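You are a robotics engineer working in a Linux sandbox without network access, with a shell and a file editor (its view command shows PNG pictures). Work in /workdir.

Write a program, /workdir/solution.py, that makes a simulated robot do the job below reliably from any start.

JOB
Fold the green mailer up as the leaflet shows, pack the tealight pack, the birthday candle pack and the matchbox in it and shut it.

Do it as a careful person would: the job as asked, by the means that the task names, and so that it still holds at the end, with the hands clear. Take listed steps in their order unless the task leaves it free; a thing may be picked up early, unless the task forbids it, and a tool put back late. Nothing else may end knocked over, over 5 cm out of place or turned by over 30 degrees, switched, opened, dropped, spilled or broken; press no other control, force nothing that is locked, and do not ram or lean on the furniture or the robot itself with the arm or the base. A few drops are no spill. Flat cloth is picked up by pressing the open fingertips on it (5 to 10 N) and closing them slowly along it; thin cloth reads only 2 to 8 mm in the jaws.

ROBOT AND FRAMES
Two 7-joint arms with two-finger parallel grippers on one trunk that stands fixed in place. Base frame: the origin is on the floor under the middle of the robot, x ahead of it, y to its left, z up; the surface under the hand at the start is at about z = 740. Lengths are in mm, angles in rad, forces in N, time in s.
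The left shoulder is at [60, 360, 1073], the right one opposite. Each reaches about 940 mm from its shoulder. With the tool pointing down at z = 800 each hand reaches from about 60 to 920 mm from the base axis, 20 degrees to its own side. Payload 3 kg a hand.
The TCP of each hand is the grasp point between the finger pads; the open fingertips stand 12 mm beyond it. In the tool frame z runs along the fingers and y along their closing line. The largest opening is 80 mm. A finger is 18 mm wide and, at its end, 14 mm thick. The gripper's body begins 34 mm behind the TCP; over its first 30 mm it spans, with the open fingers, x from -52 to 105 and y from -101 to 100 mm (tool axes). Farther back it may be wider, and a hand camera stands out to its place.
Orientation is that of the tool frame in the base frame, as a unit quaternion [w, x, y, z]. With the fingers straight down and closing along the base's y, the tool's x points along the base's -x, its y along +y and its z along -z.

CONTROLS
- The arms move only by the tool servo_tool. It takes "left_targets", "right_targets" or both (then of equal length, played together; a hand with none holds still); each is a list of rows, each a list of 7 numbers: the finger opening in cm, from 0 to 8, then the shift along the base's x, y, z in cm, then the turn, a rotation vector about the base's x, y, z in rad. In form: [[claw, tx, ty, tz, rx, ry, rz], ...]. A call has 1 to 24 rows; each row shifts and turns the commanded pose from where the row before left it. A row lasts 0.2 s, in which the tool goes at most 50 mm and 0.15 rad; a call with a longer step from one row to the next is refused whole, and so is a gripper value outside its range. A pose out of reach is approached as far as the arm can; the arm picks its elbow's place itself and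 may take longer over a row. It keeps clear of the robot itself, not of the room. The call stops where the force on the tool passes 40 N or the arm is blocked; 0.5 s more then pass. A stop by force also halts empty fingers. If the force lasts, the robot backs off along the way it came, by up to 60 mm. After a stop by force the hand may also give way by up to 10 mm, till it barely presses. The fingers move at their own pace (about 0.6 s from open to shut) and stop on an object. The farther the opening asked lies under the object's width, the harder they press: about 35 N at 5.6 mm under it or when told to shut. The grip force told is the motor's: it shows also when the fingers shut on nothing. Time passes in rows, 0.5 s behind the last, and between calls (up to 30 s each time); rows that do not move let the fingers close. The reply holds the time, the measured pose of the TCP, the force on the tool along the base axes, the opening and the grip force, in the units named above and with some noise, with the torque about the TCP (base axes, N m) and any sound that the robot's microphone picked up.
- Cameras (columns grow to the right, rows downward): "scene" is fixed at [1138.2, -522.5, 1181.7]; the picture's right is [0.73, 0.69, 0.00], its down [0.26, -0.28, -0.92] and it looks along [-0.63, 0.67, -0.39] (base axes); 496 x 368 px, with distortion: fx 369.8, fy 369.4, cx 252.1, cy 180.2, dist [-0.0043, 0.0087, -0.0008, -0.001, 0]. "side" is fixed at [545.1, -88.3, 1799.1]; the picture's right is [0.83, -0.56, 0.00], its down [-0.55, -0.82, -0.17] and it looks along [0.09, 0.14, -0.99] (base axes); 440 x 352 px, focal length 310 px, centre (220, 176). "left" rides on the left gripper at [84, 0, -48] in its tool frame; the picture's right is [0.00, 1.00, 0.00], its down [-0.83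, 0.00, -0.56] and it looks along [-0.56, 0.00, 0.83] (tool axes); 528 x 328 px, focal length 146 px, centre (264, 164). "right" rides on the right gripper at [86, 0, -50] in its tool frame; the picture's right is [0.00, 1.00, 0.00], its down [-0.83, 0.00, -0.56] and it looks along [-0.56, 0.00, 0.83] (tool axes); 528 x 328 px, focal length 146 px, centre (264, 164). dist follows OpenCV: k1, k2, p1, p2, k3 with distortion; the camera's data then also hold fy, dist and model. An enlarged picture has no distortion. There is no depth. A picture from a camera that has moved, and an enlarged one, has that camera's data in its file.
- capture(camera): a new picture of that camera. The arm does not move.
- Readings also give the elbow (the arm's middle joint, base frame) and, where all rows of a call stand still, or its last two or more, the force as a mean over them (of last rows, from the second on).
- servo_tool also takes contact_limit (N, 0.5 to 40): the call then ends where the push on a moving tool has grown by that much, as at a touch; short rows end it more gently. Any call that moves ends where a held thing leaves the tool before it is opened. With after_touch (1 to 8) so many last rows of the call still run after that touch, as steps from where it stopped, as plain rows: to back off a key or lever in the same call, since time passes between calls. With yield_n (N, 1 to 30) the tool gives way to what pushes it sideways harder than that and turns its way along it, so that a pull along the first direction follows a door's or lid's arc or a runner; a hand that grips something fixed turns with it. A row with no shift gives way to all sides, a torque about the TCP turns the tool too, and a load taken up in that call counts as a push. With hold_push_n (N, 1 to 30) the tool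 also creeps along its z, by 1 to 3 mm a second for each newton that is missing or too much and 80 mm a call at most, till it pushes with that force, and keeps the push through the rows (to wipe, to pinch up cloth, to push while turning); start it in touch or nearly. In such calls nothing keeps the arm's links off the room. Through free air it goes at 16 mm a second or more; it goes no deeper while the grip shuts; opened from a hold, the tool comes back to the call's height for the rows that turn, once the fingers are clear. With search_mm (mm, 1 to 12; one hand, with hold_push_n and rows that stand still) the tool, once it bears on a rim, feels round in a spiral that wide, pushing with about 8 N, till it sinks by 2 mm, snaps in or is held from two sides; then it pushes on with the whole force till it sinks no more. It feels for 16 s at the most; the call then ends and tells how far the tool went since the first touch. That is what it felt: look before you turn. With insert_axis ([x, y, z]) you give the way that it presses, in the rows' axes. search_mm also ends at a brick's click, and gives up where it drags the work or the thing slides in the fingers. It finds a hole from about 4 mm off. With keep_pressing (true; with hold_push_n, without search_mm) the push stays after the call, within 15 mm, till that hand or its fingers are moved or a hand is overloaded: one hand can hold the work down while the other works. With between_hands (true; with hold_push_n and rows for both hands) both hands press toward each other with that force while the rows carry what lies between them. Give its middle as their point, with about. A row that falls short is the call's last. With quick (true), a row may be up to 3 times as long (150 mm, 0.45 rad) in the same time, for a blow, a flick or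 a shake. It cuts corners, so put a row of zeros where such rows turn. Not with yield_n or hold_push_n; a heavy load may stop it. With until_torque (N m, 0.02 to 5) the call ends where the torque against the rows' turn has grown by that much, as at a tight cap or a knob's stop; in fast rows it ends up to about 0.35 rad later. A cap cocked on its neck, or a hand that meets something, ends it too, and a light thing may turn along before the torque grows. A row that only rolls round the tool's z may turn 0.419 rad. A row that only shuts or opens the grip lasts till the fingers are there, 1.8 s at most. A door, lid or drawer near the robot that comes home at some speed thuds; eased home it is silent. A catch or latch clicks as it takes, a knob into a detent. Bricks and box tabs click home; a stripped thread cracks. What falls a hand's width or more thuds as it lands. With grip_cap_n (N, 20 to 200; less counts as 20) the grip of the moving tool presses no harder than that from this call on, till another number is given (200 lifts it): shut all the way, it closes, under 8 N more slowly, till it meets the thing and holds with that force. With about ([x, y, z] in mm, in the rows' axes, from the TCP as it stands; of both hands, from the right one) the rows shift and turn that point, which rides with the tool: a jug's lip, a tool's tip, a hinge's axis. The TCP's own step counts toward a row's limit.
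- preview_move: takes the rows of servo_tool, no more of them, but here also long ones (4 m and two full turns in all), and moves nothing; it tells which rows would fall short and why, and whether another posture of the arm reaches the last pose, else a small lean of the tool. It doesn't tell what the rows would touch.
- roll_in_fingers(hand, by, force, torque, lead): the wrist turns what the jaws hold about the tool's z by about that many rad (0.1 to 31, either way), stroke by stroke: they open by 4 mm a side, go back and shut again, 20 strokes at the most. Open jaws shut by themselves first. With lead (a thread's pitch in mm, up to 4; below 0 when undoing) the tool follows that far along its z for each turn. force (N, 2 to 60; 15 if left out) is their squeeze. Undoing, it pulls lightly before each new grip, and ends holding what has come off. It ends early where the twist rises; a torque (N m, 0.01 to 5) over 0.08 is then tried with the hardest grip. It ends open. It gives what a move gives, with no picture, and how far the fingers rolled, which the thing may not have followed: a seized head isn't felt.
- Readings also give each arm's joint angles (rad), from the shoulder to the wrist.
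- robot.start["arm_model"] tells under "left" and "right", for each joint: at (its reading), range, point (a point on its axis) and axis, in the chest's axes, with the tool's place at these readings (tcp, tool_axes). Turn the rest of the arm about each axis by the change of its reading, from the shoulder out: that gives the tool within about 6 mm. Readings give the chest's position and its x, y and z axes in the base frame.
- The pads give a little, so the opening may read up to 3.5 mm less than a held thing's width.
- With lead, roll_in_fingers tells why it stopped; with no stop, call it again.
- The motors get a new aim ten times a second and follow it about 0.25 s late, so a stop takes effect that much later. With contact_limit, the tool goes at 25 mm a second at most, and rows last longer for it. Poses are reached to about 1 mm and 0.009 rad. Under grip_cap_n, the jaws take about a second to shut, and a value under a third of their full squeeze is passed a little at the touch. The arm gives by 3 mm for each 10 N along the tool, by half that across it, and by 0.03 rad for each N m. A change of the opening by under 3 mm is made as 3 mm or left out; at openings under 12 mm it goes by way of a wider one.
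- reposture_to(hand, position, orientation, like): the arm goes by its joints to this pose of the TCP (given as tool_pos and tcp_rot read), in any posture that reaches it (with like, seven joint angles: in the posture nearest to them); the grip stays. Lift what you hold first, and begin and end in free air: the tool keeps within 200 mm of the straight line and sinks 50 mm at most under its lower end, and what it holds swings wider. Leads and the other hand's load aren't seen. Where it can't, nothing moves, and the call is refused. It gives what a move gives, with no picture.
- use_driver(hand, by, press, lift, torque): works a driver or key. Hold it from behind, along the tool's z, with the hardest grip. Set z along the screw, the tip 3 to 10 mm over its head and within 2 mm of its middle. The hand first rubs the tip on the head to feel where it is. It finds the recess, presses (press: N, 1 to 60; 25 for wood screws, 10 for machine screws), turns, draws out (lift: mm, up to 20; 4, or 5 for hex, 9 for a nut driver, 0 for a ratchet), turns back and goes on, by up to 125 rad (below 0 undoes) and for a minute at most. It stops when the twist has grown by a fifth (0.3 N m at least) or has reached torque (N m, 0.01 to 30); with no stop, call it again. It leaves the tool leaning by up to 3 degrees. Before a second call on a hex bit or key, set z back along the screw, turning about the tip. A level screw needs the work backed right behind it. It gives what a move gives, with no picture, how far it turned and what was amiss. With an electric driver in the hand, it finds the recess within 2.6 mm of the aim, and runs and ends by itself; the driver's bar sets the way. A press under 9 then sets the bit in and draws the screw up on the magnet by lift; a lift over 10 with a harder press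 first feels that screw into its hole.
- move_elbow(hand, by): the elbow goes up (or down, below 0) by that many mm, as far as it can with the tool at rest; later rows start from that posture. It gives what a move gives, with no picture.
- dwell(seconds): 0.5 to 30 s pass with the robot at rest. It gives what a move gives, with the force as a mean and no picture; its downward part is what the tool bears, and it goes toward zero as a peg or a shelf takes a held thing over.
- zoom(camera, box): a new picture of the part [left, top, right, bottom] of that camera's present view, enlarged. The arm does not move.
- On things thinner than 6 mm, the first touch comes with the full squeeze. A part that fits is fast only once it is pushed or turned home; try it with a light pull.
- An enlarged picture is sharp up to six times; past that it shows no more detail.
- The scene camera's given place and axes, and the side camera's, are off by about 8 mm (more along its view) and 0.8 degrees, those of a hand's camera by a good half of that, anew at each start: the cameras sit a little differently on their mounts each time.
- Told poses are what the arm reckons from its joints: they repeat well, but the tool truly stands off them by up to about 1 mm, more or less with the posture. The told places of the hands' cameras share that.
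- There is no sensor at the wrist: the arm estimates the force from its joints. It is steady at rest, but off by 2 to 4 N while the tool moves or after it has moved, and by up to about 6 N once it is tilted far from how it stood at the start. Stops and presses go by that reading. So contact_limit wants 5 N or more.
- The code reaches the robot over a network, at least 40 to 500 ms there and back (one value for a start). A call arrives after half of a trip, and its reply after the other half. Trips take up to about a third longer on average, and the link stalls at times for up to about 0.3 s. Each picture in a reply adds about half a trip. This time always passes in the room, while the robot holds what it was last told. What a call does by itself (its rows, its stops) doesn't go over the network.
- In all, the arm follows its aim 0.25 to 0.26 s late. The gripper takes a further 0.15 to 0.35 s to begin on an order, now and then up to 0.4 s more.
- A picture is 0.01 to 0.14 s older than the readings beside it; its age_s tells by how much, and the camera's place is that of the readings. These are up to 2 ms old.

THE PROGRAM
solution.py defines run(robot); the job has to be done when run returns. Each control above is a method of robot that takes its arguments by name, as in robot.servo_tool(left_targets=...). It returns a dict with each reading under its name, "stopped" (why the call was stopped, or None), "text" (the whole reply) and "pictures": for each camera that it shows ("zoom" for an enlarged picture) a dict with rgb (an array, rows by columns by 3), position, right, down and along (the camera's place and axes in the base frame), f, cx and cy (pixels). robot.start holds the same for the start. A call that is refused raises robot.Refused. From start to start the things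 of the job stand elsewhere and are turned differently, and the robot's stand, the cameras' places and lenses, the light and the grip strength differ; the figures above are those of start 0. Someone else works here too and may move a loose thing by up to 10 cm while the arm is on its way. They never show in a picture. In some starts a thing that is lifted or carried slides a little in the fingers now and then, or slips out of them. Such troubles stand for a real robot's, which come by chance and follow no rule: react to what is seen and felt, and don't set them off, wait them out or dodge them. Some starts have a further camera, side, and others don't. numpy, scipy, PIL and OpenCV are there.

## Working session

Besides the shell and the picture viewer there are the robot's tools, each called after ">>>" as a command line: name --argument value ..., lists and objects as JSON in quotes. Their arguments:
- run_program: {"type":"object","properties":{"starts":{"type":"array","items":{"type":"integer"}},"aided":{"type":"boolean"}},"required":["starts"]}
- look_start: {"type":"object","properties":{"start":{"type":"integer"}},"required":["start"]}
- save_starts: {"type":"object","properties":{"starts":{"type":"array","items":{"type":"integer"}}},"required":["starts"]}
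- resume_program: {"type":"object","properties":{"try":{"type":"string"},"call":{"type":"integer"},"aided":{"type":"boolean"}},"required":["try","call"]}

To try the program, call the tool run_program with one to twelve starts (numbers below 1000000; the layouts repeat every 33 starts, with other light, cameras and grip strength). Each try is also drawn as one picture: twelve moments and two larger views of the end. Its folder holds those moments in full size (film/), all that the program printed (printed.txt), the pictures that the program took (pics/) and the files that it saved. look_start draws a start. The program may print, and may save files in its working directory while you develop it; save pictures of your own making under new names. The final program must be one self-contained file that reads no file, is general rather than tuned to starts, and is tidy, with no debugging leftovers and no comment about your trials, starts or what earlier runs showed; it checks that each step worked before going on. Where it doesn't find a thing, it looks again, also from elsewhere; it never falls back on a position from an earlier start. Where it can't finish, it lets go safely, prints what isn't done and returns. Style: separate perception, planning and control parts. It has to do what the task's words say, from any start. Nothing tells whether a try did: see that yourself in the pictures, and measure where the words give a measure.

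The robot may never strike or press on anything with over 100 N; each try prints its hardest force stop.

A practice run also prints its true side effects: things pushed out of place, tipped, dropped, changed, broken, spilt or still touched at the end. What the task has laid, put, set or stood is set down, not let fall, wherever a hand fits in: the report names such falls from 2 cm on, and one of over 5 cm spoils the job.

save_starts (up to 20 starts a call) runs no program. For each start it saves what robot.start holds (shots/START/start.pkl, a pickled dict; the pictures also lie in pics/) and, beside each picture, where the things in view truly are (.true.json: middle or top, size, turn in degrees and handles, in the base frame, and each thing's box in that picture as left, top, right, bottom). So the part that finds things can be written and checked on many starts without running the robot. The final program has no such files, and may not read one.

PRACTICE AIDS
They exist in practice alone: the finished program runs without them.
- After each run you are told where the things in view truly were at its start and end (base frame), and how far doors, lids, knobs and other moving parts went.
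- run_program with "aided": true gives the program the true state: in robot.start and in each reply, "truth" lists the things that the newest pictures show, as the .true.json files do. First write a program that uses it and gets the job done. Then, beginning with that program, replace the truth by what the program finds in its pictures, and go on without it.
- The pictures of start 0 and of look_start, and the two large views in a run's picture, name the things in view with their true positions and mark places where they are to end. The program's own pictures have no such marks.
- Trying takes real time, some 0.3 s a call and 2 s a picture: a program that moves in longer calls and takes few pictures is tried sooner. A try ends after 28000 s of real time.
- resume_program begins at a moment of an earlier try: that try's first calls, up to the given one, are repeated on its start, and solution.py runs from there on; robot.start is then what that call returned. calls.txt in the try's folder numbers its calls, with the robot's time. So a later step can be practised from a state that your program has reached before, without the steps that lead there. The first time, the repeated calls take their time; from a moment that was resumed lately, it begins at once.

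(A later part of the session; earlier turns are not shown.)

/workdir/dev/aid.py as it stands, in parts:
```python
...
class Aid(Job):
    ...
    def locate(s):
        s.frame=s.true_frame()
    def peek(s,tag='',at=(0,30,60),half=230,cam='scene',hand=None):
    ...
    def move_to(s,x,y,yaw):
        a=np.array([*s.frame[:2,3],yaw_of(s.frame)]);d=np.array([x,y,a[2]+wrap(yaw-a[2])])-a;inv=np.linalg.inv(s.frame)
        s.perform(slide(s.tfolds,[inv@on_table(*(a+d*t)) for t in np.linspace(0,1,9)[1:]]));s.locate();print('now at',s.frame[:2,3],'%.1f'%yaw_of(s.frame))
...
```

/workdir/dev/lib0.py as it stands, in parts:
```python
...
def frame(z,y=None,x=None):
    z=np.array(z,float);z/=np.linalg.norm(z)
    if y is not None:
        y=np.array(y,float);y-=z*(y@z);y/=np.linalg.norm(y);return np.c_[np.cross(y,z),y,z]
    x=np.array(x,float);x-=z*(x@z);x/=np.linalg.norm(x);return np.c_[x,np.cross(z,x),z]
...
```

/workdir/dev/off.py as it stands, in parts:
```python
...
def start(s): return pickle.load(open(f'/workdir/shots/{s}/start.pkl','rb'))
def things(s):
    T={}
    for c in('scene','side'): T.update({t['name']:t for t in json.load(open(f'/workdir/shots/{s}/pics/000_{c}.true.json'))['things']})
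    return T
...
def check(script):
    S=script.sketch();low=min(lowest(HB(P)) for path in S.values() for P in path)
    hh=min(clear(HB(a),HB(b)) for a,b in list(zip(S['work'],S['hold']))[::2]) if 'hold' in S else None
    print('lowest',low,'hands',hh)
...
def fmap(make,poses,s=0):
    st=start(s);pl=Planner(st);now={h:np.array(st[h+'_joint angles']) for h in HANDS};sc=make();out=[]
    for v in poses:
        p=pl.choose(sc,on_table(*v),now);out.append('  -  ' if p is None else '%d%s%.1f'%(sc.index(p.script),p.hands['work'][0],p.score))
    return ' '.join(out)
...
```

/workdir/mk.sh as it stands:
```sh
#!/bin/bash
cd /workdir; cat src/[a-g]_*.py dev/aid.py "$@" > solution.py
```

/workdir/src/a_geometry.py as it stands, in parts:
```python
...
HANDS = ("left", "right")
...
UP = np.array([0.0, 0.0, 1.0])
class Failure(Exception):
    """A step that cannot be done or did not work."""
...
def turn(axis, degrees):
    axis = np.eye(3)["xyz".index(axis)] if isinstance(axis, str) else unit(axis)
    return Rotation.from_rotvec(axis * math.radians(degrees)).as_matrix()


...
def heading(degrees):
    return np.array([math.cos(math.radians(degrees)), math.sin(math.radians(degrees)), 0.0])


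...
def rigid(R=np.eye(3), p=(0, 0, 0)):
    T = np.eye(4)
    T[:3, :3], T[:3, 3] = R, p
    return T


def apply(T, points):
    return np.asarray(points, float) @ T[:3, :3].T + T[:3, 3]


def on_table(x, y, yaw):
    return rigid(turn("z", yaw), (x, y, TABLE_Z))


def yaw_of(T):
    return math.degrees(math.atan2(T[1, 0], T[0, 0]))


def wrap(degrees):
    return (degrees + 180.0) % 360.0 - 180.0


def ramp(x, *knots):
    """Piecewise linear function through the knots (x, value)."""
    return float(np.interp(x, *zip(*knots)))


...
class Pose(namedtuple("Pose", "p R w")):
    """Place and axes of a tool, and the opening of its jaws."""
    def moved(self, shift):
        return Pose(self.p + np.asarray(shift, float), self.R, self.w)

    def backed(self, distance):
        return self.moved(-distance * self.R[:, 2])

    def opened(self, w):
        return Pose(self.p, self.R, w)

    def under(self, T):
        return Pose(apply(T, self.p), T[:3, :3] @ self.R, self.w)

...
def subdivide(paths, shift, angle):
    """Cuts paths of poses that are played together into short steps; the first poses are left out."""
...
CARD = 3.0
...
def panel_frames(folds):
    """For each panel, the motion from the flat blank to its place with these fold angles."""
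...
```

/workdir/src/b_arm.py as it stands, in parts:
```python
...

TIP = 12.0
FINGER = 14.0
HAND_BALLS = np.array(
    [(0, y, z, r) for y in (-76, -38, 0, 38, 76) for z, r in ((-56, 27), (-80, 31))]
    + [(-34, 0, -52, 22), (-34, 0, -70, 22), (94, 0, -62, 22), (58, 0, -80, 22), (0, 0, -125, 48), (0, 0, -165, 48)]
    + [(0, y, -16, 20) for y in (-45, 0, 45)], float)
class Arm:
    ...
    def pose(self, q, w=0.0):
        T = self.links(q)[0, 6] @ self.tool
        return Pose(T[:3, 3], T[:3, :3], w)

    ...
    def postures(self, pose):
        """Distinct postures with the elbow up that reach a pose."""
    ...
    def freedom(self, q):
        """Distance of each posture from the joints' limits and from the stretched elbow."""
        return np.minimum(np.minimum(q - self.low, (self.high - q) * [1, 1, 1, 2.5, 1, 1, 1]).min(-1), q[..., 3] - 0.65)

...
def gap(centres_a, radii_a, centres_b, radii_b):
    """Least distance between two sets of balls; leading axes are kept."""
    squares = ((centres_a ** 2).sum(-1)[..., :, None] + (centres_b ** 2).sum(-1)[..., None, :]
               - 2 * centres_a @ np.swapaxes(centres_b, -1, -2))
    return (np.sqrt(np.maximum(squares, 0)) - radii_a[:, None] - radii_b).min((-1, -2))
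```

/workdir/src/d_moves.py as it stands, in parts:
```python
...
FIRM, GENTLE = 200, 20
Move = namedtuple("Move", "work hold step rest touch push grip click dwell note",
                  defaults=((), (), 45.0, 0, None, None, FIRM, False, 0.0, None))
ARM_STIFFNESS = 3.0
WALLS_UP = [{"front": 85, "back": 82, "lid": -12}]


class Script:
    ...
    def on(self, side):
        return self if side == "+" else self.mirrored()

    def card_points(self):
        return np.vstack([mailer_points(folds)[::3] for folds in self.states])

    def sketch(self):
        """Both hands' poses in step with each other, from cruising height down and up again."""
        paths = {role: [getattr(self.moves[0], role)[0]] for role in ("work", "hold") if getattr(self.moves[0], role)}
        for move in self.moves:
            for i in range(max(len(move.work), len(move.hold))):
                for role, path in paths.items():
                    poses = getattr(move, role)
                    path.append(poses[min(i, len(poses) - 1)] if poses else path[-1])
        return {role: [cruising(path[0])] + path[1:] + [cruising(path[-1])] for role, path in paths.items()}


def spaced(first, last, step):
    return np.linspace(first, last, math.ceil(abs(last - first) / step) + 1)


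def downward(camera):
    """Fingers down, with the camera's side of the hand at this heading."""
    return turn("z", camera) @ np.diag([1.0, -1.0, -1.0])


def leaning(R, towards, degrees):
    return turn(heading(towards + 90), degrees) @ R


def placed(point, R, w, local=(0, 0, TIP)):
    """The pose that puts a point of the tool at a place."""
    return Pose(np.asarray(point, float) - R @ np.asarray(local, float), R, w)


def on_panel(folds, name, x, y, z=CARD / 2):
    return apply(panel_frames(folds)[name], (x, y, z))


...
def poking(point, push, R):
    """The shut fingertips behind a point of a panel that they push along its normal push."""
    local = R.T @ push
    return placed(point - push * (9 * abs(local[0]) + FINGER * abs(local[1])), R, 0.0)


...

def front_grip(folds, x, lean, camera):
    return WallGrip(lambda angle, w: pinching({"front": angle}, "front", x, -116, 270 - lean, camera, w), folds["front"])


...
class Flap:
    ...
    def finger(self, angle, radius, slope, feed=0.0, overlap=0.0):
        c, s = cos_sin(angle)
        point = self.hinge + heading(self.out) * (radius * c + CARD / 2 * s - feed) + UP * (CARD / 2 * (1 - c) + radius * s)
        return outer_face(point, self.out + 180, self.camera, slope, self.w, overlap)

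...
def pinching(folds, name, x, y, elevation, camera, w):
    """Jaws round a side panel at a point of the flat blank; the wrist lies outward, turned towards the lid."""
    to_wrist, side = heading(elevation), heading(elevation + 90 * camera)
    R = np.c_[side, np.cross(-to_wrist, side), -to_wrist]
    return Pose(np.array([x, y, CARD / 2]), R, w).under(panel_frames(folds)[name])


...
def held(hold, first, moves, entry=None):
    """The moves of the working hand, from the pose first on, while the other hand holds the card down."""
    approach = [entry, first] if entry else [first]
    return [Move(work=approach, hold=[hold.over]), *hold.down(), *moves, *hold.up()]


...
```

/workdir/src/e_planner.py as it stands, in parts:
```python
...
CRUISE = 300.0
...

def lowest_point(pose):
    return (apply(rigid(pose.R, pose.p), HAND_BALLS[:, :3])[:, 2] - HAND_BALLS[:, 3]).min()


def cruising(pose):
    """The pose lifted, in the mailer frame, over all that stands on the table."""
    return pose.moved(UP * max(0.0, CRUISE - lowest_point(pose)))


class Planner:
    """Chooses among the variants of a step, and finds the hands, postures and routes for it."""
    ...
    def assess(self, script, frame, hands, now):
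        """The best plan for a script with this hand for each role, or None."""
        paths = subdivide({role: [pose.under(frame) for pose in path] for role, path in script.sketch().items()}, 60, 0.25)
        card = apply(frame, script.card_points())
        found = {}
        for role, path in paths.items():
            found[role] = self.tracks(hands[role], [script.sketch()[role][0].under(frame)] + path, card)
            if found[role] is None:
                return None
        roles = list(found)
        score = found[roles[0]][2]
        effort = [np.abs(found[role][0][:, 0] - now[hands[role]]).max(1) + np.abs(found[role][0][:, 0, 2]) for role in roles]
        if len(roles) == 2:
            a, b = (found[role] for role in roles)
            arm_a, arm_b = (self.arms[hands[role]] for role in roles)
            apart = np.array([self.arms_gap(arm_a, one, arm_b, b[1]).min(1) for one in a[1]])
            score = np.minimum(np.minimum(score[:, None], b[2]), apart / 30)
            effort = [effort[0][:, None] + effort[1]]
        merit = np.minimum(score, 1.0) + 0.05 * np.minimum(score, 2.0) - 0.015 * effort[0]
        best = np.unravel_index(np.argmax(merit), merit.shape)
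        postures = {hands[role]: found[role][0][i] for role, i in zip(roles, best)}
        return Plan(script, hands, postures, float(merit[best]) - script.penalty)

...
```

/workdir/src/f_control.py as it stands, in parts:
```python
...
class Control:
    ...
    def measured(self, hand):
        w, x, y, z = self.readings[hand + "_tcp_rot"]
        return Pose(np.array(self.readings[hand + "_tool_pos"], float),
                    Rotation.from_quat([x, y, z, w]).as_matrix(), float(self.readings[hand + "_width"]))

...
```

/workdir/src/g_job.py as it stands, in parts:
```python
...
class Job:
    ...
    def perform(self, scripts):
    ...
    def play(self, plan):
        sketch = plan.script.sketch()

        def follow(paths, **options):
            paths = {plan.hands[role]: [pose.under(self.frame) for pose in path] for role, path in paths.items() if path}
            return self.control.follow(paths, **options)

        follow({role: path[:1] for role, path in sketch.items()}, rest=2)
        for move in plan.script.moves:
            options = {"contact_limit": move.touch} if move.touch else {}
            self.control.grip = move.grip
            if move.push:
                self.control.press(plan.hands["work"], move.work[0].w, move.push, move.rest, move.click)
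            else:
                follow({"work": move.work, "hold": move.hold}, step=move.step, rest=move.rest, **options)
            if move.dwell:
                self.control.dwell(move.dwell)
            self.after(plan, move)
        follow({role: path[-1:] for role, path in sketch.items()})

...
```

```bash
cd /workdir; python3 - <<'E'
s=open('src/d_moves.py').read()
s=s.replace('''Move = namedtuple("Move", "work hold step rest touch push grip click dwell note",
                  defaults=((), (), 45.0, 0, None, None, FIRM, False, 0.0, None))''','''Move = namedtuple("Move", "work hold step rest limit push grip click dwell width note",
                  defaults=((), (), 45.0, 0, None, None, FIRM, False, 0.0, None, None))''')
s+='''

def walled(folds):
    """The fold angles of the box with all four walls done."""
    done = {name + side: 90 for name in ("outer", "top", "inner", "front_ear", "back_ear") for side in "+-"}
    return {**folds, **done}


def carry(size, origin, target, tips, gates, leans, folds, camera=None):
    """Takes a pack by the top of its long sides from one place to another, by way of a gate at the height
    of the box's rim. The fingertips go no lower than tips at the target; camera is the heading that
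    the hand's camera has to have there, if any."""
    _, width, height = size
    scripts = []
    for lean, flip, gate in itertools.product(leans, (0, 180), gates):
        grip = placed((0, 0, height - GRIP_DEPTH), leaning(downward(flip), flip, lean), width + 20)
        taking = grip.under(origin)
        for turned in ((0, 180) if camera is None else (camera + flip - yaw_of(target),)):
            leaving = grip.under(target @ rigid(turn("z", turned)))
            leaving = leaving.moved(UP * max(0.0, tips + TIP - leaving.p[2]))
            high = [pose.moved(UP * (RIM + 35 - pose.p[2])).opened(0) for pose in (taking, leaving)]
            way = [Pose(np.array([*gate, RIM + 35]), high[1].R, 0)] if gate else []
            moves = [Move(work=[taking.moved(UP * 40)]), Move(work=[taking], step=10, limit=10.0),
                     Move(work=[taking.opened(0)], rest=7, grip=GENTLE, width=width, note="taken"),
                     Move(work=[high[0]], step=15, grip=GENTLE, width=width),
                     Move(work=way + [high[1]], step=25, grip=GENTLE, width=width, note="over"),
                     Move(work=[leaving.opened(0)], step=10, limit=10.0, grip=GENTLE, width=width),
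                     Move(work=[leaving.opened(width + 5)], rest=3, grip=GENTLE, note="left"),
                     Move(work=[high[1].opened(width + 5)], step=15)]
            scripts.append(Script(moves, [folds], abs(lean) / 200))
    return scripts


def fold_wing(side, folds):
    """Bends a wing of the lid far over, while the other hand holds the lid by the tuck flap."""
    lid = {name: folds[name] for name in ("back", "lid", "tuck")}
    first = max(0.0, folds["wing" + side] - 20)

    def poke(wing):
        T = panel_frames({**lid, "wing+": wing})["wing+"]
        return poking(apply(T, (123, 201, 0)), T[:3, 2], leaning(downward(towards + roll), towards, lean))

    scripts = []
    for (towards, lean, roll), camera in itertools.product(((-50, 40, 0), (-50, 40, 180), (-30, 50, 0), (-70, 45, 0)), (1, -1)):
        hold = Pinch(pinching(lid, "tuck", -15, 288, 115, camera, 0.0))
        behind = poke(first - 20)
        moves = [Move(work=[behind], step=15), Move(work=[poke(wing) for wing in spaced(first, 153, 9)], step=9, dwell=6.0, note="pushed"),
                 Move(work=[poke(wing) for wing in (130, 110, 90, 70)] + [poke(70).backed(40)], step=14)]
        scripts.append(Script(held(hold, behind.backed(50), moves), [walled(lid)]).on(side))
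    return scripts


def bend_tuck(folds):
    """Takes the tuck flap by its edge and turns it over; the lid leans back meanwhile, to spare the wrist."""
    def grip(tuck, w=0.0):
        lid = ramp(tuck, (folds["tuck"], folds["lid"]), (40, -20), (120, -42))
        return pinching({"back": folds["back"], "lid": lid, "tuck": tuck}, "tuck", 0, 287, elevation, camera, w)

    scripts = []
    for elevation, camera in itertools.product((90, 70, 110), (1, -1)):
        moves = [Move(work=[grip(folds["tuck"], 60).backed(50)]), Move(work=[grip(folds["tuck"], 60)], step=12),
                 Move(work=[grip(folds["tuck"])], rest=4, width=CARD),
                 Move(work=[grip(tuck) for tuck in spaced(folds["tuck"], 120, 8)], step=10, dwell=6.0, note="turned"),
                 Move(work=[grip(tuck) for tuck in (105, 90, 70)], step=12), Move(work=[grip(70, 50)], rest=3),
                 Move(work=[grip(70, 50).backed(45)], step=15)]
        scripts.append(Script(moves, [walled(folds)]))
    return scripts


def shut_lid(folds):
    """Takes the lid and the tuck flap between the fingertips like a roof, creases the flap, lowers both
    till the flap's edge is behind the front wall, and presses the lid home with the rear finger."""
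    back = folds["back"]

    def roof(lid, tuck, tilt, w=None):
        frames = panel_frames({"back": back, "lid": lid + 90 - back, "tuck": tuck})
        R = leaning(downward(90 + 90 * camera), 270, tilt)
        front, ridge = apply(frames["tuck"], (0, 280, 0)), apply(frames["lid"], (0, 238.6, 0))
        rearward, rise = camera * R[:, 1] @ (ridge - front), -R[:, 2] @ (ridge - front)
        w = w or rearward + max(CARD / 2, rise * math.tan(math.radians(lid - tilt)))
        return placed(front, R, w, (0, -camera * w / 2, TIP))

    def pressing(lid, tilt, w):
        point = on_panel({"back": back, "lid": lid + 90 - back}, "lid", 0, 200, 0)
        return placed(point, leaning(downward(90 + 90 * camera), 270, tilt), w, (0, camera * w / 2, TIP))

    found = min(folds["lid"] + back - 90, -10)
    scripts = []
    for camera in (1, -1):
        over = roof(found, folds["tuck"], 0, 70).moved((0, 5, 0))
        moves = [Move(work=[over.moved(UP * 25)]),
                 Move(work=[over] + [roof(ramp(tuck, (folds["tuck"], found), (140, -12)), tuck, 0, 70).moved((0, 3, 0))
                                     for tuck in spaced(folds["tuck"], 135, 8)], step=6, note="down"),
                 Move(work=[roof(-10, 140, 0, 50), roof(-6, 147, 0), roof(-3, 154, 0), roof(0, 160, 0)], step=4, rest=2, dwell=6.0, note="creased"),
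                 Move(work=[roof(lid, ramp(lid, (0, 160), (20, 140), (50, 118)), lid * 0.45) for lid in spaced(0, 50, 5)], step=8, limit=12.0, note="half"),
                 Move(work=[roof(lid, ramp(lid, (50, 118), (67, 111)), 22.5 + (lid - 50) * 0.3) for lid in spaced(50, 67, 3)], step=5, limit=12.0, note="in"),
                 Move(work=[pressing(68, 22, 58), pressing(69, 15, 66), pressing(70, 8, 74)], step=4, limit=12.0, note="apart"),
                 Move(work=[pressing(lid, ramp(lid, (70, 8), (85, 0)), 74) for lid in spaced(70, 91, 3)], step=4, limit=20.0, dwell=6.0, note="shut"),
                 Move(work=[pressing(90, 0, 74).moved(UP * 40)], step=8)]
        scripts.append(Script(moves, [walled(folds)]))
    return scripts
'''
s=s.replace('''def front_grip(''','''class Pinch:
    """Jaws round a panel, where it stands."""

    def __init__(self, grip):
        self.grip = grip
        self.over = grip.opened(60).backed(45)

    def down(self):
        return [Move(hold=[self.grip.opened(60)], step=12), Move(hold=[self.grip], rest=4), Move(hold=[self.grip.moved(-UP)])]

    def up(self):
        return [Move(hold=[self.grip.opened(60)], rest=3), Move(hold=[self.over], step=15)]


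def front_grip(''')
s=s.replace("ARM_STIFFNESS = 3.0\n","ARM_STIFFNESS = 3.0\nRIM, GRIP_DEPTH = 66.5, 8.0\n")
open('src/d_moves.py','w').write(s)
s=open('src/g_job.py').read()
s=s.replace('''            options = {"contact_limit": move.touch} if move.touch else {}
''','''            options = {"contact_limit": move.limit} if move.limit else {}
''').replace('''            else:
                follow({"work": move.work, "hold": move.hold}, step=move.step, rest=move.rest, **options)
''','''            elif follow({"work": move.work, "hold": move.hold}, step=move.step, rest=move.rest,
                        carrying=bool(move.width), **options):
                raise Failure("the hand met something")
            if move.width and not -4.5 < self.control.measured(plan.hands["work"]).w - move.width < 3.0:
                raise Failure("the jaws do not hold what they should")
''')
open('src/g_job.py','w').write(s)
E
cat > /tmp/t.py <<'E'
exec(open('dev/off.py').read())
F={'front':89,'back':88,'lid':-12,'tuck':-4,'wing+':1,'wing-':80}
poses=[(600,80,-80),(560,0,-90),(520,0,-90),(540,135,-73),(520,150,-45),(620,0,-90),(650,100,-60),(480,-170,-112),(600,150,-20)]
for n,m in(('wing+',lambda:fold_wing('+',F)),('wing-',lambda:fold_wing('-',F)),('tuck',lambda:bend_tuck(F)),('shut',lambda:shut_lid({**F,'tuck':68,'lid':-20}))):
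    print(n,fmap(m,poses))
check(fold_wing('+',F)[0]);check(fold_wing('+',F)[1]);check(fold_wing('+',F)[2])
S=shut_lid({**F,'tuck':68,'lid':-20})[0]
for m in S.moves: P=m.work[-1];print(m.note,P.p,'w %.0f'%P.w,P.R[:,1],P.R[:,2])
print(S.moves[5].work[0].p,S.moves[5].work[0].w)
E
python3 /tmp/t.py
```

```text
wing+ 0r1.0 0r1.0 4r1.0 0r1.0 0r1.0 0r0.6 0r1.0   -     -  
wing-   -   0l1.0 4l1.0   -   2r1.0 0l0.6   -   0l1.0 0r1.0
tuck 0l0.6   -   0l1.0 0l1.0 0l1.1   -   4l1.0 1r1.0 0l1.1
shut 0l1.0 0l1.0 0l1.0 0l1.0 0l1.1 0l1.0 0l1.1 1r1.0 0l1.1
lowest (112.5, 'cam') hands (29.4, 'nose2', 'palm')
lowest (112.5, 'cam') hands (29.4, 'nose2', 'palm')
lowest (137.4, 'blk') hands (17.8, 'cam', 'palm')
None [  0.  115.5 239.6] w 70 [0. 1. 0.] [ 0.  0. -1.]
down [  0.   88.7 169.4] w 70 [0. 1. 0.] [ 0.  0. -1.]
creased [  0.   55.  154.7] w 19 [0. 1. 0.] [ 0.  0. -1.]
half [  0.  -21.  119.4] w 44 [0.  0.9 0.4] [ 0.   0.4 -0.9]
in [  0.  -29.4  92.7] w 53 [0.  0.9 0.5] [ 0.   0.5 -0.9]
apart [ -0.  -47.9 100.6] w 74 [0.  1.  0.1] [ 0.   0.1 -1. ]
shut [ -0.  -51.7  78.6] w 74 [0. 1. 0.] [ 0.  0. -1.]
None [ -0.  -51.7 120. ] w 74 [0. 1. 0.] [ 0.  0. -1.]
[ -0.  -40.   96.6] 58
```

```bash
cd /workdir; python3 - <<'E'
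s=open('src/d_moves.py').read()
s=s.replace('"lid", 0, 200, 0)','"lid", 0, 188, 0)').replace("pressing(68, 22, 58), pressing(69, 15, 66), pressing(70, 8, 74)","pressing(68, 22, 58), pressing(69, 15, 64), pressing(70, 8, 70)").replace("(85, 0)), 74)","(85, 0)), 70)").replace("pressing(90, 0, 74)","pressing(90, 0, 70)")
s=s.replace("leaving = leaving.moved(UP * max(0.0, tips + TIP - leaving.p[2]))","leaving = leaving.moved(UP * max(0.0, tips + TIP + 0.4 * abs(lean) - leaving.p[2]))")
s=s.replace("RIM, GRIP_DEPTH = 66.5, 8.0","RIM, GRIP_DEPTH = 66.5, 7.0")
open('src/d_moves.py','w').write(s)
E
cat >> dev/aid.py <<'E'
def letgo(j):
    c=j.control
    for h in HANDS:
        P=c.aim[h]
        if lowest_point(P)<CRUISE+740:
            c.follow({h:[P.moved(UP*2).opened(max(P.w,30))]},rest=3);c.follow({h:[c.aim[h].backed(40).moved(UP*15)]},step=15)
            c.follow({h:[c.aim[h].moved(UP*max(0,CRUISE+740-lowest_point(c.aim[h])))]})
E
cat > dev/x7.py <<'E'
def main(j):
    j.locate();c=j.control;letgo(j);j.locate();j.peek('start');j.handview=True
    for name,x in(('matchbox',43),('birthday candle pack',-41),('tealight pack',2)):
        j.locate();t=j.T[name];o=np.linalg.inv(j.frame)@on_table(*t['centre'][:2],t['yaw'])
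        j.perform(carry(t['size'],o,rigid(turn('z',90),(x,2,3)),23,[(190,-20)],(0,5,10,-5),walled(j.tfolds),270))
        j.peek(name);t=j.T[name];print(name,apply(np.linalg.inv(j.frame),t['centre']),wrap(t['yaw']-yaw_of(j.frame)),t['tilt'])
    j.handview=False
    j.move_to(520,150,-45)
    for side in'+-':
        j.perform(fold_wing(side,j.tfolds));j.peek('wing'+side);j.locate()
    j.perform(bend_tuck(j.tfolds));j.peek('tuck');j.locate()
E
./mk.sh dev/x7.py
```

```text
(no output)
```

>>> resume_program --try "runs/063_start8" --call 354 --aided true

```text
start 8: the program ran to its end; ended at 699 s after 17 calls; force stops 0; side effects: none; picture: runs/064_start8/film.png
truly, at the start (base frame, mm): green mailer middle [536.0, 137.0, 741.0], turned -71.0 degrees; tealight pack middle [744.0, -168.0, 749.0], turned 167.0 degrees; green mailer inside top [540.0, 139.0, 743.0], turned -71.0 degrees; birthday candle pack middle [743.0, -15.0, 748.0], turned 124.0 degrees; matchbox middle [812.0, 34.0, 748.0], turned 137.0 degrees; green mailer left back ear middle [586.0, 272.0, 741.0], turned to 0.0 degrees (shut 90.0, open 0.0); green mailer left wall top middle [486.0, 286.0, 741.0], turned to 0.0 degrees (shut 90.0, open 0.0); green mailer left outer wall middle [498.0, 252.0, 741.0], turned to -0.0 degrees (shut 90.0, open 0.0); green mailer left inner wall middle [475.0, 319.0, 741.0], turned to 0.0 degrees (shut 90.0, open 0.0); green mailer left lid wing middle [676.0, 292.0, 741.0], turned to 0.0 degrees (shut 90.0, open 0.0); green mailer back wall middle [623.0, 167.0, 741.0], turned to -0.0 degrees (shut 90.0, open 0.0); green mailer right inner wall middle [598.0, -45.0, 741.0], turned to 0.0 degrees (shut 90.0, open 0.0);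 green mailer left front ear middle [415.0, 214.0, 741.0], turned to -0.0 degrees (shut 90.0, open 0.0); green mailer right wall top middle [587.0, -11.0, 741.0], turned to 0.0 degrees (shut 90.0, open 0.0); green mailer lid middle [708.0, 196.0, 741.0], turned to -0.0 degrees (shut 90.0, open 0.0); green mailer right outer wall middle [575.0, 23.0, 741.0], turned to -0.0 degrees (shut 90.0, open 0.0)
truly, at the end (base frame, mm): green mailer middle [594.0, 79.0, 741.0], turned -80.0 degrees; tealight pack middle [744.0, -168.0, 749.0], turned 167.0 degrees; green mailer inside top [598.0, 80.0, 743.0], turned -80.0 degrees; birthday candle pack middle [743.0, -15.0, 748.0], turned 124.0 degrees; matchbox middle [812.0, 34.0, 748.0], turned 137.0 degrees; green mailer tuck flap middle [688.0, 97.0, 946.0], turned to -4.2 degrees (shut 90.0, open 0.0); green mailer left lid wing middle [629.0, 168.0, 868.0], turned to 81.7 degrees (shut 90.0, open 0.0); green mailer lid middle [666.0, 93.0, 862.0], turned to -12.1 degrees (shut 90.0, open 0.0); green mailer left wall top middle [578.0, 163.0, 807.0], turned to 88.0 degrees (shut 90.0, open 0.0); green mailer right lid wing middle [684.0, -7.0, 863.0], turned to 1.3 degrees (shut 90.0, open 0.0); green mailer left inner wall middle [579.0, 160.0, 775.0], turned to 91.3 degrees (shut 90.0, open 0.0); green mailer left outer wall middle [578.0, 167.0, 774.0], turned to 89.6 degrees (shut 90.0, open 0.0); green mailer left front ear middle [546.0, 157.0, 773.0], turned to 89.5 degrees (shut 90.0, open 0.0); green mailer right wall top middle [609.0, -4.0, 807.0], turned to 85.0 degrees (shut 90.0, open 0.0); green mailer back wall middle [652.0, 90.0, 774.0], turned to 88.9 degrees (shut 90.0, open 0.0); green mailer front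 wall middle [536.0, 69.0, 774.0], turned to 89.6 degrees (shut 90.0, open 0.0)
truly, parts that move: green mailer left back ear turns from 90 (shut) to 0 (open) degrees: 0 at the start, 0 to 0 on the way, 0 at the end; green mailer left wall top turns from 90 (shut) to 0 (open) degrees: 0 at the start, 0 to 89.1 on the way, 88 at the end; green mailer left outer wall turns from 90 (shut) to 0 (open) degrees: -0 at the start, -0 to 90.4 on the way, 89.6 at the end; green mailer left inner wall turns from 90 (shut) to 0 (open) degrees: 0 at the start, 0 to 111 on the way, 91.3 at the end; green mailer left lid wing turns from 90 (shut) to 0 (open) degrees: 0 at the start, 0 to 125.9 on the way, 81.7 at the end; green mailer back wall turns from 90 (shut) to 0 (open) degrees: -0 at the start, -0 to 88.9 on the way, 88.9 at the end; green mailer right inner wall turns from 90 (shut) to 0 (open) degrees: 0 at the start, 0 to 94.3 on the way, 94.3 at the end; green mailer left front ear turns from 90 (shut) to 0 (open) degrees: -0 at the start, -0 to 90 on the way, 89.5 at the end
#13 start | top-=88 inner-=91 outer-=90 fe-=90 front=90 top+=85 inner+=94? outer+=90? wing-=82 be+=90? back=89 lid=-12 wing+=1 tuck=-4 | box [0.3 0.  1. ] -0 0 | l[-1.1  1.8 -0.4] r[ 0.2 -0.2  1. ] w 30.4 30.0
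plan None 0.5s
FAILURE the arms cannot reach
#17 failed | top-=88 inner-=91 outer-=90 fe-=90 front=90 top+=85 inner+=94? outer+=90? wing-=82 be+=90? back=89 lid=-12 wing+=1 tuck=-4 | box [0.3 0.  1. ] -0 0 | l[-1.1  1.8 -0.4] r[ 0.2 -0.2  1. ] w 30.4 30.0
```

```bash
cd /workdir; cat > /tmp/t.py <<'E'
exec(open('dev/off.py').read())
for s in range(20):
    st=start(s);pl=Planner(st);T=things(s);o=[]
    for n in('matchbox','birthday candle pack','tealight pack'):
        t=T.get(n)
        if not t: o.append('?');continue
        O=on_table(*t['centre'][:2],t['yaw']);d=[np.linalg.norm(np.array(t['centre'][:2])-pl.arms[h].point[1][:2]) for h in HANDS]
        r=''
        for lean in(0,5,10,20):
            best=-1
            for h in HANDS:
                for flip in(0,180):
                    P=placed((0,0,10),leaning(downward(flip),flip,lean),40).under(O);q=pl.arms[h].postures(P)
                    if len(q): best=max(best,pl.arms[h].freedom(q).max())
            r+='.' if best<0.06 else str(int(min(9,best*10)))
        o.append('%s %d %s'%(t['size'],min(d),r))
    print(s,' | '.join(o).replace('.0',''))
print(pl.arms['left'].low,pl.arms['left'].high)
E
python3 /tmp/t.py
```

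```text
0 [53, 36, 16] 775 3336 | [95, 40, 17] 778 3457 | [82, 42, 19] 636 9999
1 [53, 36, 16] 841 ...2 | [95, 40, 17] 709 7888 | [82, 42, 19] 730 6766
2 [53, 36, 16] 833 ...1 | [95, 40, 17] 736 6777 | [82, 42, 19] 672 9999
3 [53, 36, 16] 629 9999 | [95, 40, 17] 756 5556 | [82, 42, 19] 821 ..14
4 [53, 36, 16] 658 9999 | [95, 40, 17] 785 2234 | [82, 42, 19] 789 1356
5 [53, 36, 16] 324 7889 | [95, 40, 17] 386 9999 | [82, 42, 19] 419 9999
6 [53, 36, 16] 464 9999 | [95, 40, 17] 403 9999 | [82, 42, 19] 313 6667
7 [53, 36, 16] 735 6777 | [95, 40, 17] 692 8888 | [82, 42, 19] 586 9999
8 [53, 36, 16] 819 ..14 | [95, 40, 17] 765 4456 | [82, 42, 19] 710 8888
9 [53, 36, 16] 722 7788 | [95, 40, 17] 834 .... | [82, 42, 19] 817 ...3
10 [53, 36, 16] 411 9999 | [95, 40, 17] 564 9999 | [82, 42, 19] 664 9999
11 [53, 36, 16] 700 8887 | [95, 40, 17] 702 8888 | [82, 42, 19] 833 ....
12 [53, 36, 16] 752 5677 | [95, 40, 17] 826 .... | [82, 42, 19] 657 9998
13 [53, 36, 16] 781 2456 | [95, 40, 17] 697 8888 | [82, 42, 19] 590 9999
14 [53, 36, 16] 650 9999 | [95, 40, 17] 713 7888 | [82, 42, 19] 613 9999
15 [53, 36, 16] 714 7888 | [95, 40, 17] 703 8888 | [82, 42, 19] 576 9999
16 [53, 36, 16] 742 6778 | [95, 40, 17] 640 9998 | [82, 42, 19] 755 5567
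17 [53, 36, 16] 777 3456 | [95, 40, 17] 701 8887 | [82, 42, 19] 814 ..25
18 [53, 36, 16] 728 7788 | [95, 40, 17] 779 2457 | [82, 42, 19] 597 9999
19 [53, 36, 16] 715 7888 | [95, 40, 17] 576 9999 | [82, 42, 19] 500 9999
[-2.9 -1.7 -2.9  0.1 -2.9 -0.6 -3.6] [2.9 1.7 2.9 3.  2.9 3.1 2.1]
```

```bash
cd /workdir; python3 - <<'E'
s=open('src/d_moves.py').read()
a=s.index('def carry(');b=s.index('def fold_wing(')
s=s[:a]+'''def pack(size, origin, slot, gates, folds):
    """Takes a pack by the top of its long sides and carries it, by way of a gate, to its slot in the box.
    There the hand's camera is over the front wall, and the palm stays over the rim."""
    _, width, height = size
    scripts = []
    for lean, flip, gate in itertools.product((0, 6), (0, 180), gates):
        grip = placed((0, 0, height - GRIP_DEPTH), leaning(downward(flip), flip, lean), width + 18)
        taking, leaving = grip.under(origin), grip.under(rigid(turn("z", 270 - flip), slot))
        leaving = leaving.moved(UP * max(0.0, RIM + 2.5 + 0.4 * lean - PALM - leaving.p[2]))
        lifted, passing, over = (Pose(np.array([*p[:2], RIM + 35]), pose.R, 0.0)
                                 for p, pose in ((taking.p, taking), (gate, leaving), (leaving.p, leaving)))
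        moves = [Move(work=[Pose(np.array([*gate, RIM + 90]), taking.R, taking.w), lifted.opened(taking.w)], free=True),
                 Move(work=[taking.moved(UP * 15)], step=20), Move(work=[taking], step=5, limit=10.0),
                 Move(work=[taking.opened(0)], rest=7, grip=GENTLE, width=width, note="taken"),
                 Move(work=[lifted], step=15, grip=GENTLE, width=width),
                 Move(work=[passing], step=25, grip=GENTLE, width=width, free=True),
                 Move(work=[over], step=25, grip=GENTLE, width=width, note="over"),
                 Move(work=[leaving.opened(0)], step=10, limit=10.0, grip=GENTLE, width=width),
                 Move(work=[leaving.opened(width + 6)], rest=3, grip=GENTLE, note="left"),
                 Move(work=[over.opened(width + 6)], step=15)]
        scripts.append(Script(moves, [folds], lean / 100))
    return scripts


def drag(size, origin, shift, towards, folds):
    """Presses the shut fingertips on a pack and draws it over the table; the wrist leans to the heading towards."""
    scripts = []
    for lean, roll in itertools.product((20, 35), (0, 180)):
        R = leaning(downward(towards + roll), towards, lean)
        touching = placed(origin[:3, 3] + UP * size[2], R, 0.0, (-9 if roll else 9, 0, TIP))
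        pressing = touching.moved(-UP * 7 / ARM_STIFFNESS)
        moves = [Move(work=[touching.moved(heading(towards) * 90 + UP * 130), touching.moved(UP * 40)], free=True),
                 Move(work=[touching.moved(UP * 6)], step=15), Move(work=[pressing], step=2, rest=2),
                 Move(work=[pressing.moved(shift)], step=8, rest=2, note="drawn"),
                 Move(work=[touching.moved(shift + UP * 30)], step=10)]
        scripts.append(Script(moves, [folds]))
    return scripts


'''+s[b:]
s=s.replace('dwell width note",\n                  defaults=((), (), 45.0, 0, None, None, FIRM, False, 0.0, None, None))','dwell width free note",\n                  defaults=((), (), 45.0, 0, None, None, FIRM, False, 0.0, None, False, None))')
open('src/d_moves.py','w').write(s)
s=open('src/b_arm.py').read()
s=s.replace("TIP = 12.0\nFINGER = 14.0\n","TIP, PALM, FINGER = 12.0, 34.0, 14.0\n")
open('src/b_arm.py','w').write(s)
E
cat > dev/x7.py <<'E'
def main(j):
    j.locate();c=j.control;j.peek('start');j.handview=True;j.tfolds.update(front=89,back=88)
    def at(name):
        j.locate();t=j.T[name];return t['size'],np.linalg.inv(j.frame)@on_table(*t['centre'][:2],t['yaw'])
    for name,slot in(('birthday candle pack',(-24,2,3)),('tealight pack',(24,2,3)),('matchbox',(24,2,22))):
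        if name=='matchbox':
            j.perform(drag(*at(name),j.frame[:3,:3].T@heading(225)*90,210-yaw_of(j.frame),walled(j.tfolds)));print(j.T[name])
        j.perform(pack(*at(name),slot,[(190,-20),(230,0)],walled(j.tfolds)))
        j.peek(name);t=j.T[name];print(name,apply(np.linalg.inv(j.frame),t['centre']),wrap(t['yaw']-yaw_of(j.frame)),t['tilt'])
    j.handview=False
    j.move_to(520,150,-45)
    for side in'+-':
        j.perform(fold_wing(side,j.tfolds));j.peek('wing'+side);j.locate()
    j.perform(bend_tuck(j.tfolds));j.peek('tuck');j.locate()
E
./mk.sh dev/x7.py; tail -1 runs/064_start8/calls.txt
```

```text
371 699.0 s capture
```

>>> resume_program --try "runs/064_start8" --call 371 --aided true

```text
start 8: the program ran to its end; ended at 717 s after 16 calls; force stops 0; side effects: parcel right dust is still touched; picture: runs/065_start8/film.png
truly, at the start (base frame, mm): green mailer middle [536.0, 137.0, 741.0], turned -71.0 degrees; tealight pack middle [744.0, -168.0, 749.0], turned 167.0 degrees; green mailer inside top [540.0, 139.0, 743.0], turned -71.0 degrees; birthday candle pack middle [743.0, -15.0, 748.0], turned 124.0 degrees; matchbox middle [812.0, 34.0, 748.0], turned 137.0 degrees; green mailer left back ear middle [586.0, 272.0, 741.0], turned to 0.0 degrees (shut 90.0, open 0.0); green mailer left wall top middle [486.0, 286.0, 741.0], turned to 0.0 degrees (shut 90.0, open 0.0); green mailer left outer wall middle [498.0, 252.0, 741.0], turned to -0.0 degrees (shut 90.0, open 0.0); green mailer left inner wall middle [475.0, 319.0, 741.0], turned to 0.0 degrees (shut 90.0, open 0.0); green mailer left lid wing middle [676.0, 292.0, 741.0], turned to 0.0 degrees (shut 90.0, open 0.0); green mailer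 back wall middle [623.0, 167.0, 741.0], turned to -0.0 degrees (shut 90.0, open 0.0); green mailer right inner wall middle [598.0, -45.0, 741.0], turned to 0.0 degrees (shut 90.0, open 0.0); green mailer left front ear middle [415.0, 214.0, 741.0], turned to -0.0 degrees (shut 90.0, open 0.0); green mailer right wall top middle [587.0, -11.0, 741.0], turned to 0.0 degrees (shut 90.0, open 0.0); green mailer lid middle [708.0, 196.0, 741.0], turned to -0.0 degrees (shut 90.0, open 0.0); green mailer right outer wall middle [575.0, 23.0, 741.0], turned to -0.0 degrees (shut 90.0, open 0.0)
truly, at the end (base frame, mm): green mailer middle [591.0, 118.0, 802.0], turned -87.0 degrees; tealight pack middle [744.0, -168.0, 749.0], turned 167.0 degrees; green mailer inside top [593.0, 118.0, 798.0], turned -87.0 degrees; birthday candle pack middle [744.0, -14.0, 748.0], turned 124.0 degrees; matchbox middle [813.0, 35.0, 748.0], turned 138.0 degrees; green mailer right lid wing middle [730.0, 24.0, 758.0], turned to -2.0 degrees (shut 90.0, open 0.0); green mailer right wall top middle [660.0, 37.0, 818.0], turned to 85.0 degrees (shut 90.0, open 0.0); green mailer right outer wall middle [628.0, 32.0, 811.0], turned to 89.6 degrees (shut 90.0, open 0.0); green mailer right inner wall middle [629.0, 39.0, 811.0], turned to 94.4 degrees (shut 90.0, open 0.0); green mailer lid middle [723.0, 124.0, 756.0], turned to -10.1 degrees (shut 90.0, open 0.0); green mailer tuck flap middle [809.0, 130.0, 755.0], turned to -1.7 degrees (shut 90.0, open 0.0); green mailer back wall middle [634.0, 119.0, 750.0], turned to 89.3 degrees (shut 90.0, open 0.0); green mailer front wall middle [611.0, 122.0, 866.0], turned to 89.6 degrees (shut 90.0, open 0.0); green mailer left lid wing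 middle [719.0, 206.0, 777.0], turned to 81.5 degrees (shut 90.0, open 0.0); green mailer left wall top middle [649.0, 207.0, 811.0], turned to 88.0 degrees (shut 90.0, open 0.0); green mailer left back ear middle [623.0, 204.0, 773.0], turned to 89.5 degrees (shut 90.0, open 0.0)
truly, parts that move: green mailer left back ear turns from 90 (shut) to 0 (open) degrees: 0 at the start, 0 to 89.5 on the way, 89.5 at the end; green mailer left wall top turns from 90 (shut) to 0 (open) degrees: 0 at the start, 0 to 88 on the way, 88 at the end; green mailer left outer wall turns from 90 (shut) to 0 (open) degrees: -0 at the start, -0 to 89.6 on the way, 89.6 at the end; green mailer left inner wall turns from 90 (shut) to 0 (open) degrees: 0 at the start, 0 to 91.4 on the way, 91.4 at the end; green mailer left lid wing turns from 90 (shut) to 0 (open) degrees: 0 at the start, 0 to 109.3 on the way, 81.5 at the end; green mailer back wall turns from 90 (shut) to 0 (open) degrees: -0 at the start, -0 to 89.3 on the way, 89.3 at the end; green mailer right inner wall turns from 90 (shut) to 0 (open) degrees: 0 at the start, 0 to 94.4 on the way, 94.4 at the end; green mailer left front ear turns from 90 (shut) to 0 (open) degrees: -0 at the start, -0 to 89.5 on the way, 89.5 at the end
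#5 start | tuck=-4 wing-=82 lid=-12 top-=88 wing+=1 inner-=91 outer-=90 fe-=90 top+=85 back=89 front=90 | box [0.3 0.  1. ] -0 0 | l[-1.   1.3 -0.4] r[-0.1 -0.5  0.9] w 30.4 30.0
plan (6, {'work': 'right', 'hold': 'left'}, 0.97) 0.8s
FAILURE the hand met something
#16 failed | tuck=-2 wing-=82 lid=-10 top-=88 wing+=-2 inner-=91 outer-=90? fe-=90? top+=85 back=89 front=90 inner+=94 outer+=90 be+=90 | box [-38.6   4.   62. ] -7 79 | l[-0.9 -0.4 -1.2] r[-0.8 -0.9  2.6] w 30.4 58.0
```

```bash
cd /workdir; python3 - <<'E'
s=open('src/d_moves.py').read()
s=s.replace('''    def sketch(self):''','''    def free_poses(self):
        """The working hand's poses in the moves that may not touch the mailer."""
        poses, last = [], cruising(self.moves[0].work[0])
        for move in self.moves:
            if move.free:
                poses += subdivide({"work": [last, *move.work]}, 25, 0.2)["work"]
            last = move.work[-1] if move.work else last
        return poses

    def sketch(self):''')
s=s.replace('''                 Move(work=[taking.moved(UP * 15)], step=20), Move(work=[taking], step=5, limit=10.0),''','''                 Move(work=[taking.moved(UP * 12)], step=20, free=True), Move(work=[taking], step=5, limit=10.0),''')
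s=s.replace('''Move(work=[over], step=25, grip=GENTLE, width=width, note="over"),''','''Move(work=[Pose(over.p - (0, 35, 0), over.R, 0.0)], step=25, grip=GENTLE, width=width),
                 Move(work=[over], step=12, grip=GENTLE, width=width, note="over"),''')
s=s.replace('''                 Move(work=[touching.moved(UP * 6)], step=15), Move(work=[pressing], step=2, rest=2),
                 Move(work=[pressing.moved(shift)], step=8, rest=2, note="drawn"),
                 Move(work=[touching.moved(shift + UP * 30)], step=10)]''','''                 Move(work=[touching.moved(UP * 6)], step=15), Move(work=[pressing], step=2, rest=2),
                 Move(work=[pressing.moved(shift)], step=8, rest=2, free=True, note="drawn"),
                 Move(work=[touching.moved(shift + UP * 30)], step=10),
                 Move(work=[cruising(touching.moved(shift + heading(towards) * 40))], free=True)]''')
open('src/d_moves.py','w').write(s)
s=open('src/e_planner.py').read()
s=s.replace('''def lowest_point(pose):
    return (apply(rigid(pose.R, pose.p), HAND_BALLS[:, :3])[:, 2] - HAND_BALLS[:, 3]).min()
''','''def hand_balls(pose):
    return apply(rigid(pose.R, pose.p), HAND_BALLS[:, :3])


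def lowest_point(pose):
    return (hand_balls(pose)[:, 2] - HAND_BALLS[:, 3]).min()
''')
s=s.replace('''        paths = subdivide({role: [pose.under(frame)''','''        free, card = script.free_poses(), script.card_points()
        if free and gap(np.array([hand_balls(pose) for pose in free]), HAND_BALLS[:, 3], card, np.zeros(len(card))).min() < 12:
            return None
        paths = subdivide({role: [pose.under(frame)''').replace("card = apply(frame, script.card_points())","card = apply(frame, card)")
open('src/e_planner.py','w').write(s)
s=open('dev/x7.py').read()
s=s.replace("    j.move_to(520,150,-45)\n","").replace("    def at(","    j.move_to(520,150,-45)\n    def at(").replace("[(190,-20),(230,0)]","[(190,-40),(230,-60)]").replace("heading(225)*90,210","heading(205)*100,210")
open('dev/x7.py','w').write(s)
E
./mk.sh dev/x7.py
```

```text
(no output)
```

>>> resume_program --try "runs/064_start8" --call 371 --aided true

```text
start 8: the program ran to its end; ended at 786 s after 59 calls; force stops 0; side effects: order lights is still touched; picture: runs/066_start8/film.png
truly, at the start (base frame, mm): green mailer middle [536.0, 137.0, 741.0], turned -71.0 degrees; tealight pack middle [744.0, -168.0, 749.0], turned 167.0 degrees; green mailer inside top [540.0, 139.0, 743.0], turned -71.0 degrees; birthday candle pack middle [743.0, -15.0, 748.0], turned 124.0 degrees; matchbox middle [812.0, 34.0, 748.0], turned 137.0 degrees; green mailer left back ear middle [586.0, 272.0, 741.0], turned to 0.0 degrees (shut 90.0, open 0.0); green mailer left wall top middle [486.0, 286.0, 741.0], turned to 0.0 degrees (shut 90.0, open 0.0); green mailer left outer wall middle [498.0, 252.0, 741.0], turned to -0.0 degrees (shut 90.0, open 0.0);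 green mailer left inner wall middle [475.0, 319.0, 741.0], turned to 0.0 degrees (shut 90.0, open 0.0); green mailer left lid wing middle [676.0, 292.0, 741.0], turned to 0.0 degrees (shut 90.0, open 0.0); green mailer back wall middle [623.0, 167.0, 741.0], turned to -0.0 degrees (shut 90.0, open 0.0); green mailer right inner wall middle [598.0, -45.0, 741.0], turned to 0.0 degrees (shut 90.0, open 0.0); green mailer left front ear middle [415.0, 214.0, 741.0], turned to -0.0 degrees (shut 90.0, open 0.0); green mailer right wall top middle [587.0, -11.0, 741.0], turned to 0.0 degrees (shut 90.0, open 0.0); green mailer lid middle [708.0, 196.0, 741.0], turned to -0.0 degrees (shut 90.0, open 0.0); green mailer right outer wall middle [575.0, 23.0, 741.0], turned to -0.0 degrees (shut 90.0, open 0.0)
truly, at the end (base frame, mm): green mailer middle [521.0, 157.0, 741.0], turned -49.0 degrees; tealight pack middle [771.0, -212.0, 749.0], turned 166.0 degrees; green mailer inside top [524.0, 159.0, 743.0], turned -49.0 degrees; birthday candle pack middle [503.0, 168.0, 751.0], turned -135.0 degrees; matchbox middle [812.0, 34.0, 748.0], turned 137.0 degrees; green mailer right outer wall middle [579.0, 90.0, 774.0], turned to 89.6 degrees (shut 90.0, open 0.0); green mailer right front ear middle [552.0, 71.0, 773.0], turned to 89.5 degrees (shut 90.0, open 0.0); green mailer right wall top middle [577.0, 92.0, 807.0], turned to 85.0 degrees (shut 90.0, open 0.0); green mailer right inner wall middle [574.0, 95.0, 775.0], turned to 94.3 degrees (shut 90.0, open 0.0); green mailer right lid wing middle [642.0, 128.0, 863.0], turned to 1.2 degrees (shut 90.0, open 0.0); yellow tea towel middle [1018.0, 18.0, 761.0], its own corners [[1027.0, 142.0, 741.0], [1056.0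, 46.0, 741.0], [1118.0, -10.0, 741.0], [855.0, -65.0, 741.0]], 24% lying open; green mailer front wall middle [476.0, 118.0, 774.0], turned to 89.6 degrees (shut 90.0, open 0.0); green mailer back wall middle [566.0, 196.0, 774.0], turned to 89.1 degrees (shut 90.0, open 0.0); green mailer lid middle [576.0, 204.0, 863.0], turned to -11.6 degrees (shut 90.0, open 0.0); green mailer tuck flap middle [591.0, 218.0, 946.0], turned to -4.2 degrees (shut 90.0, open 0.0)
truly, parts that move: green mailer left back ear turns from 90 (shut) to 0 (open) degrees: 0 at the start, 0 to 89.5 on the way, 89.5 at the end; green mailer left wall top turns from 90 (shut) to 0 (open) degrees: 0 at the start, 0 to 88 on the way, 88 at the end; green mailer left outer wall turns from 90 (shut) to 0 (open) degrees: -0 at the start, -0 to 89.6 on the way, 89.6 at the end; green mailer left inner wall turns from 90 (shut) to 0 (open) degrees: 0 at the start, 0 to 91.3 on the way, 91.3 at the end; green mailer left lid wing turns from 90 (shut) to 0 (open) degrees: 0 at the start, 0 to 81.7 on the way, 77 at the end; green mailer back wall turns from 90 (shut) to 0 (open) degrees: -0 at the start, -0 to 89.1 on the way, 89.1 at the end; green mailer right inner wall turns from 90 (shut) to 0 (open) degrees: 0 at the start, 0 to 94.3 on the way, 94.3 at the end; green mailer left front ear turns from 90 (shut) to 0 (open) degrees: -0 at the start, -0 to -0 on the way, -0 at the end
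#5 start | tuck=-4 wing-=82 lid=-12 top-=88 wing+=1 inner-=91 outer-=90 top+=85 back=89 front=90 inner+=94 | box [0.3 0.  1. ] -0 0 | l[-1.   1.3 -0.4] r[-0.1 -0.5  0.9] w 30.4 30.0
plan (0, {'work': 'right', 'hold': 'left'}, 1.05) 0.1s
#15 slid | tuck=-4? wing-=82? lid=-12? top-=88 wing+=1? inner-=91 outer-=90 top+=85 back=89 front=90 inner+=94 outer+=90 be+=90 fe+=90 be-=90 | box [-83.  -61.1   2. ] 35 0 | l[-2.3  0.6 -0.8] r[-0.4 -0.3 -0.3] w 30.4 2.9
now at [519.3 150. ] -44.7
plan (0, {'work': 'left', 'hold': 'right'}, 1.03) 0.2s
#33 taken | tuck=-4 wing-=82? lid=-12 top-=88? wing+=1 inner-=91 outer-=90? top+=85 back=89 front=90 inner+=94 outer+=90 be+=90? fe+=90 be-=90? | box [-0.2 -0.3  1. ] -0 0 | l[-0.1  2.4 -1.4] r[-0.7 -0.6  1.3] w 38.9 39.9
#39 over | tuck=-4? wing-=82 lid=-12 top-=88 wing+=1? inner-=91 outer-=90 top+=85 back=89 front=90 inner+=94 outer+=90 be+=90? fe+=90 be-=90? | box [-0.2 -0.3  1. ] -0 0 | l[-1.5  1.9 -1. ] r[-0.1 -0.7  1.3] w 38.9 39.9
#43 left | tuck=-4? wing-=77 lid=-12 top-=88 wing+=1? inner-=91 outer-=90 top+=85 back=89 front=90 inner+=94 outer+=90 be+=90? fe+=90 be-=90? | box [-3.7  6.1  1. ] -4 0 | l[-0.6 -0.4  0.7] r[-0.4 -0.4  1.9] w 45.9 39.9
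#47 birthday candle pack | tuck=-4 wing-=77 lid=-12 top-=88 wing+=1 inner-=91 outer-=90 top+=85 back=89 front=90 inner+=94 outer+=90? be+=90? fe+=90? be-=90? | box [-3.7  6.1  1. ] -4 0 | l[-1.6 -2.3 -0.7] r[-1.2  0.1  1.5] w 45.9 39.9
birthday candle pack [-24.2   1.3  11. ] -90.25976216230092 0
plan (0, {'work': 'right', 'hold': 'left'}, 1.05) 0.1s
FAILURE the hand met something
#59 failed | tuck=-4 wing-=77? lid=-12 top-=88? wing+=1 inner-=91? outer-=90? top+=85 back=89 front=90 inner+=94 outer+=90 be+=90? fe+=90 be-=90? | box [-0.5  0.1  1. ] -0 0 | l[2.6 1.3 0.3] r[-1.5  0.8  1.4] w 45.9 59.9
```

```bash
cd /workdir; tail -1 runs/066_start8/calls.txt; python3 - <<'E'
s=open('dev/x7.py').read()
s=s.replace("    j.move_to(520,150,-45)\n","    letgo(j)\n").replace("('birthday candle pack',(-24,2,3)),","").replace("(24,2,3)","(24,-3,3)").replace("(24,2,22)","(24,-8,22)")
open('dev/x7.py','w').write(s)
E
./mk.sh dev/x7.py
```

```text
430 785.8 s capture
```

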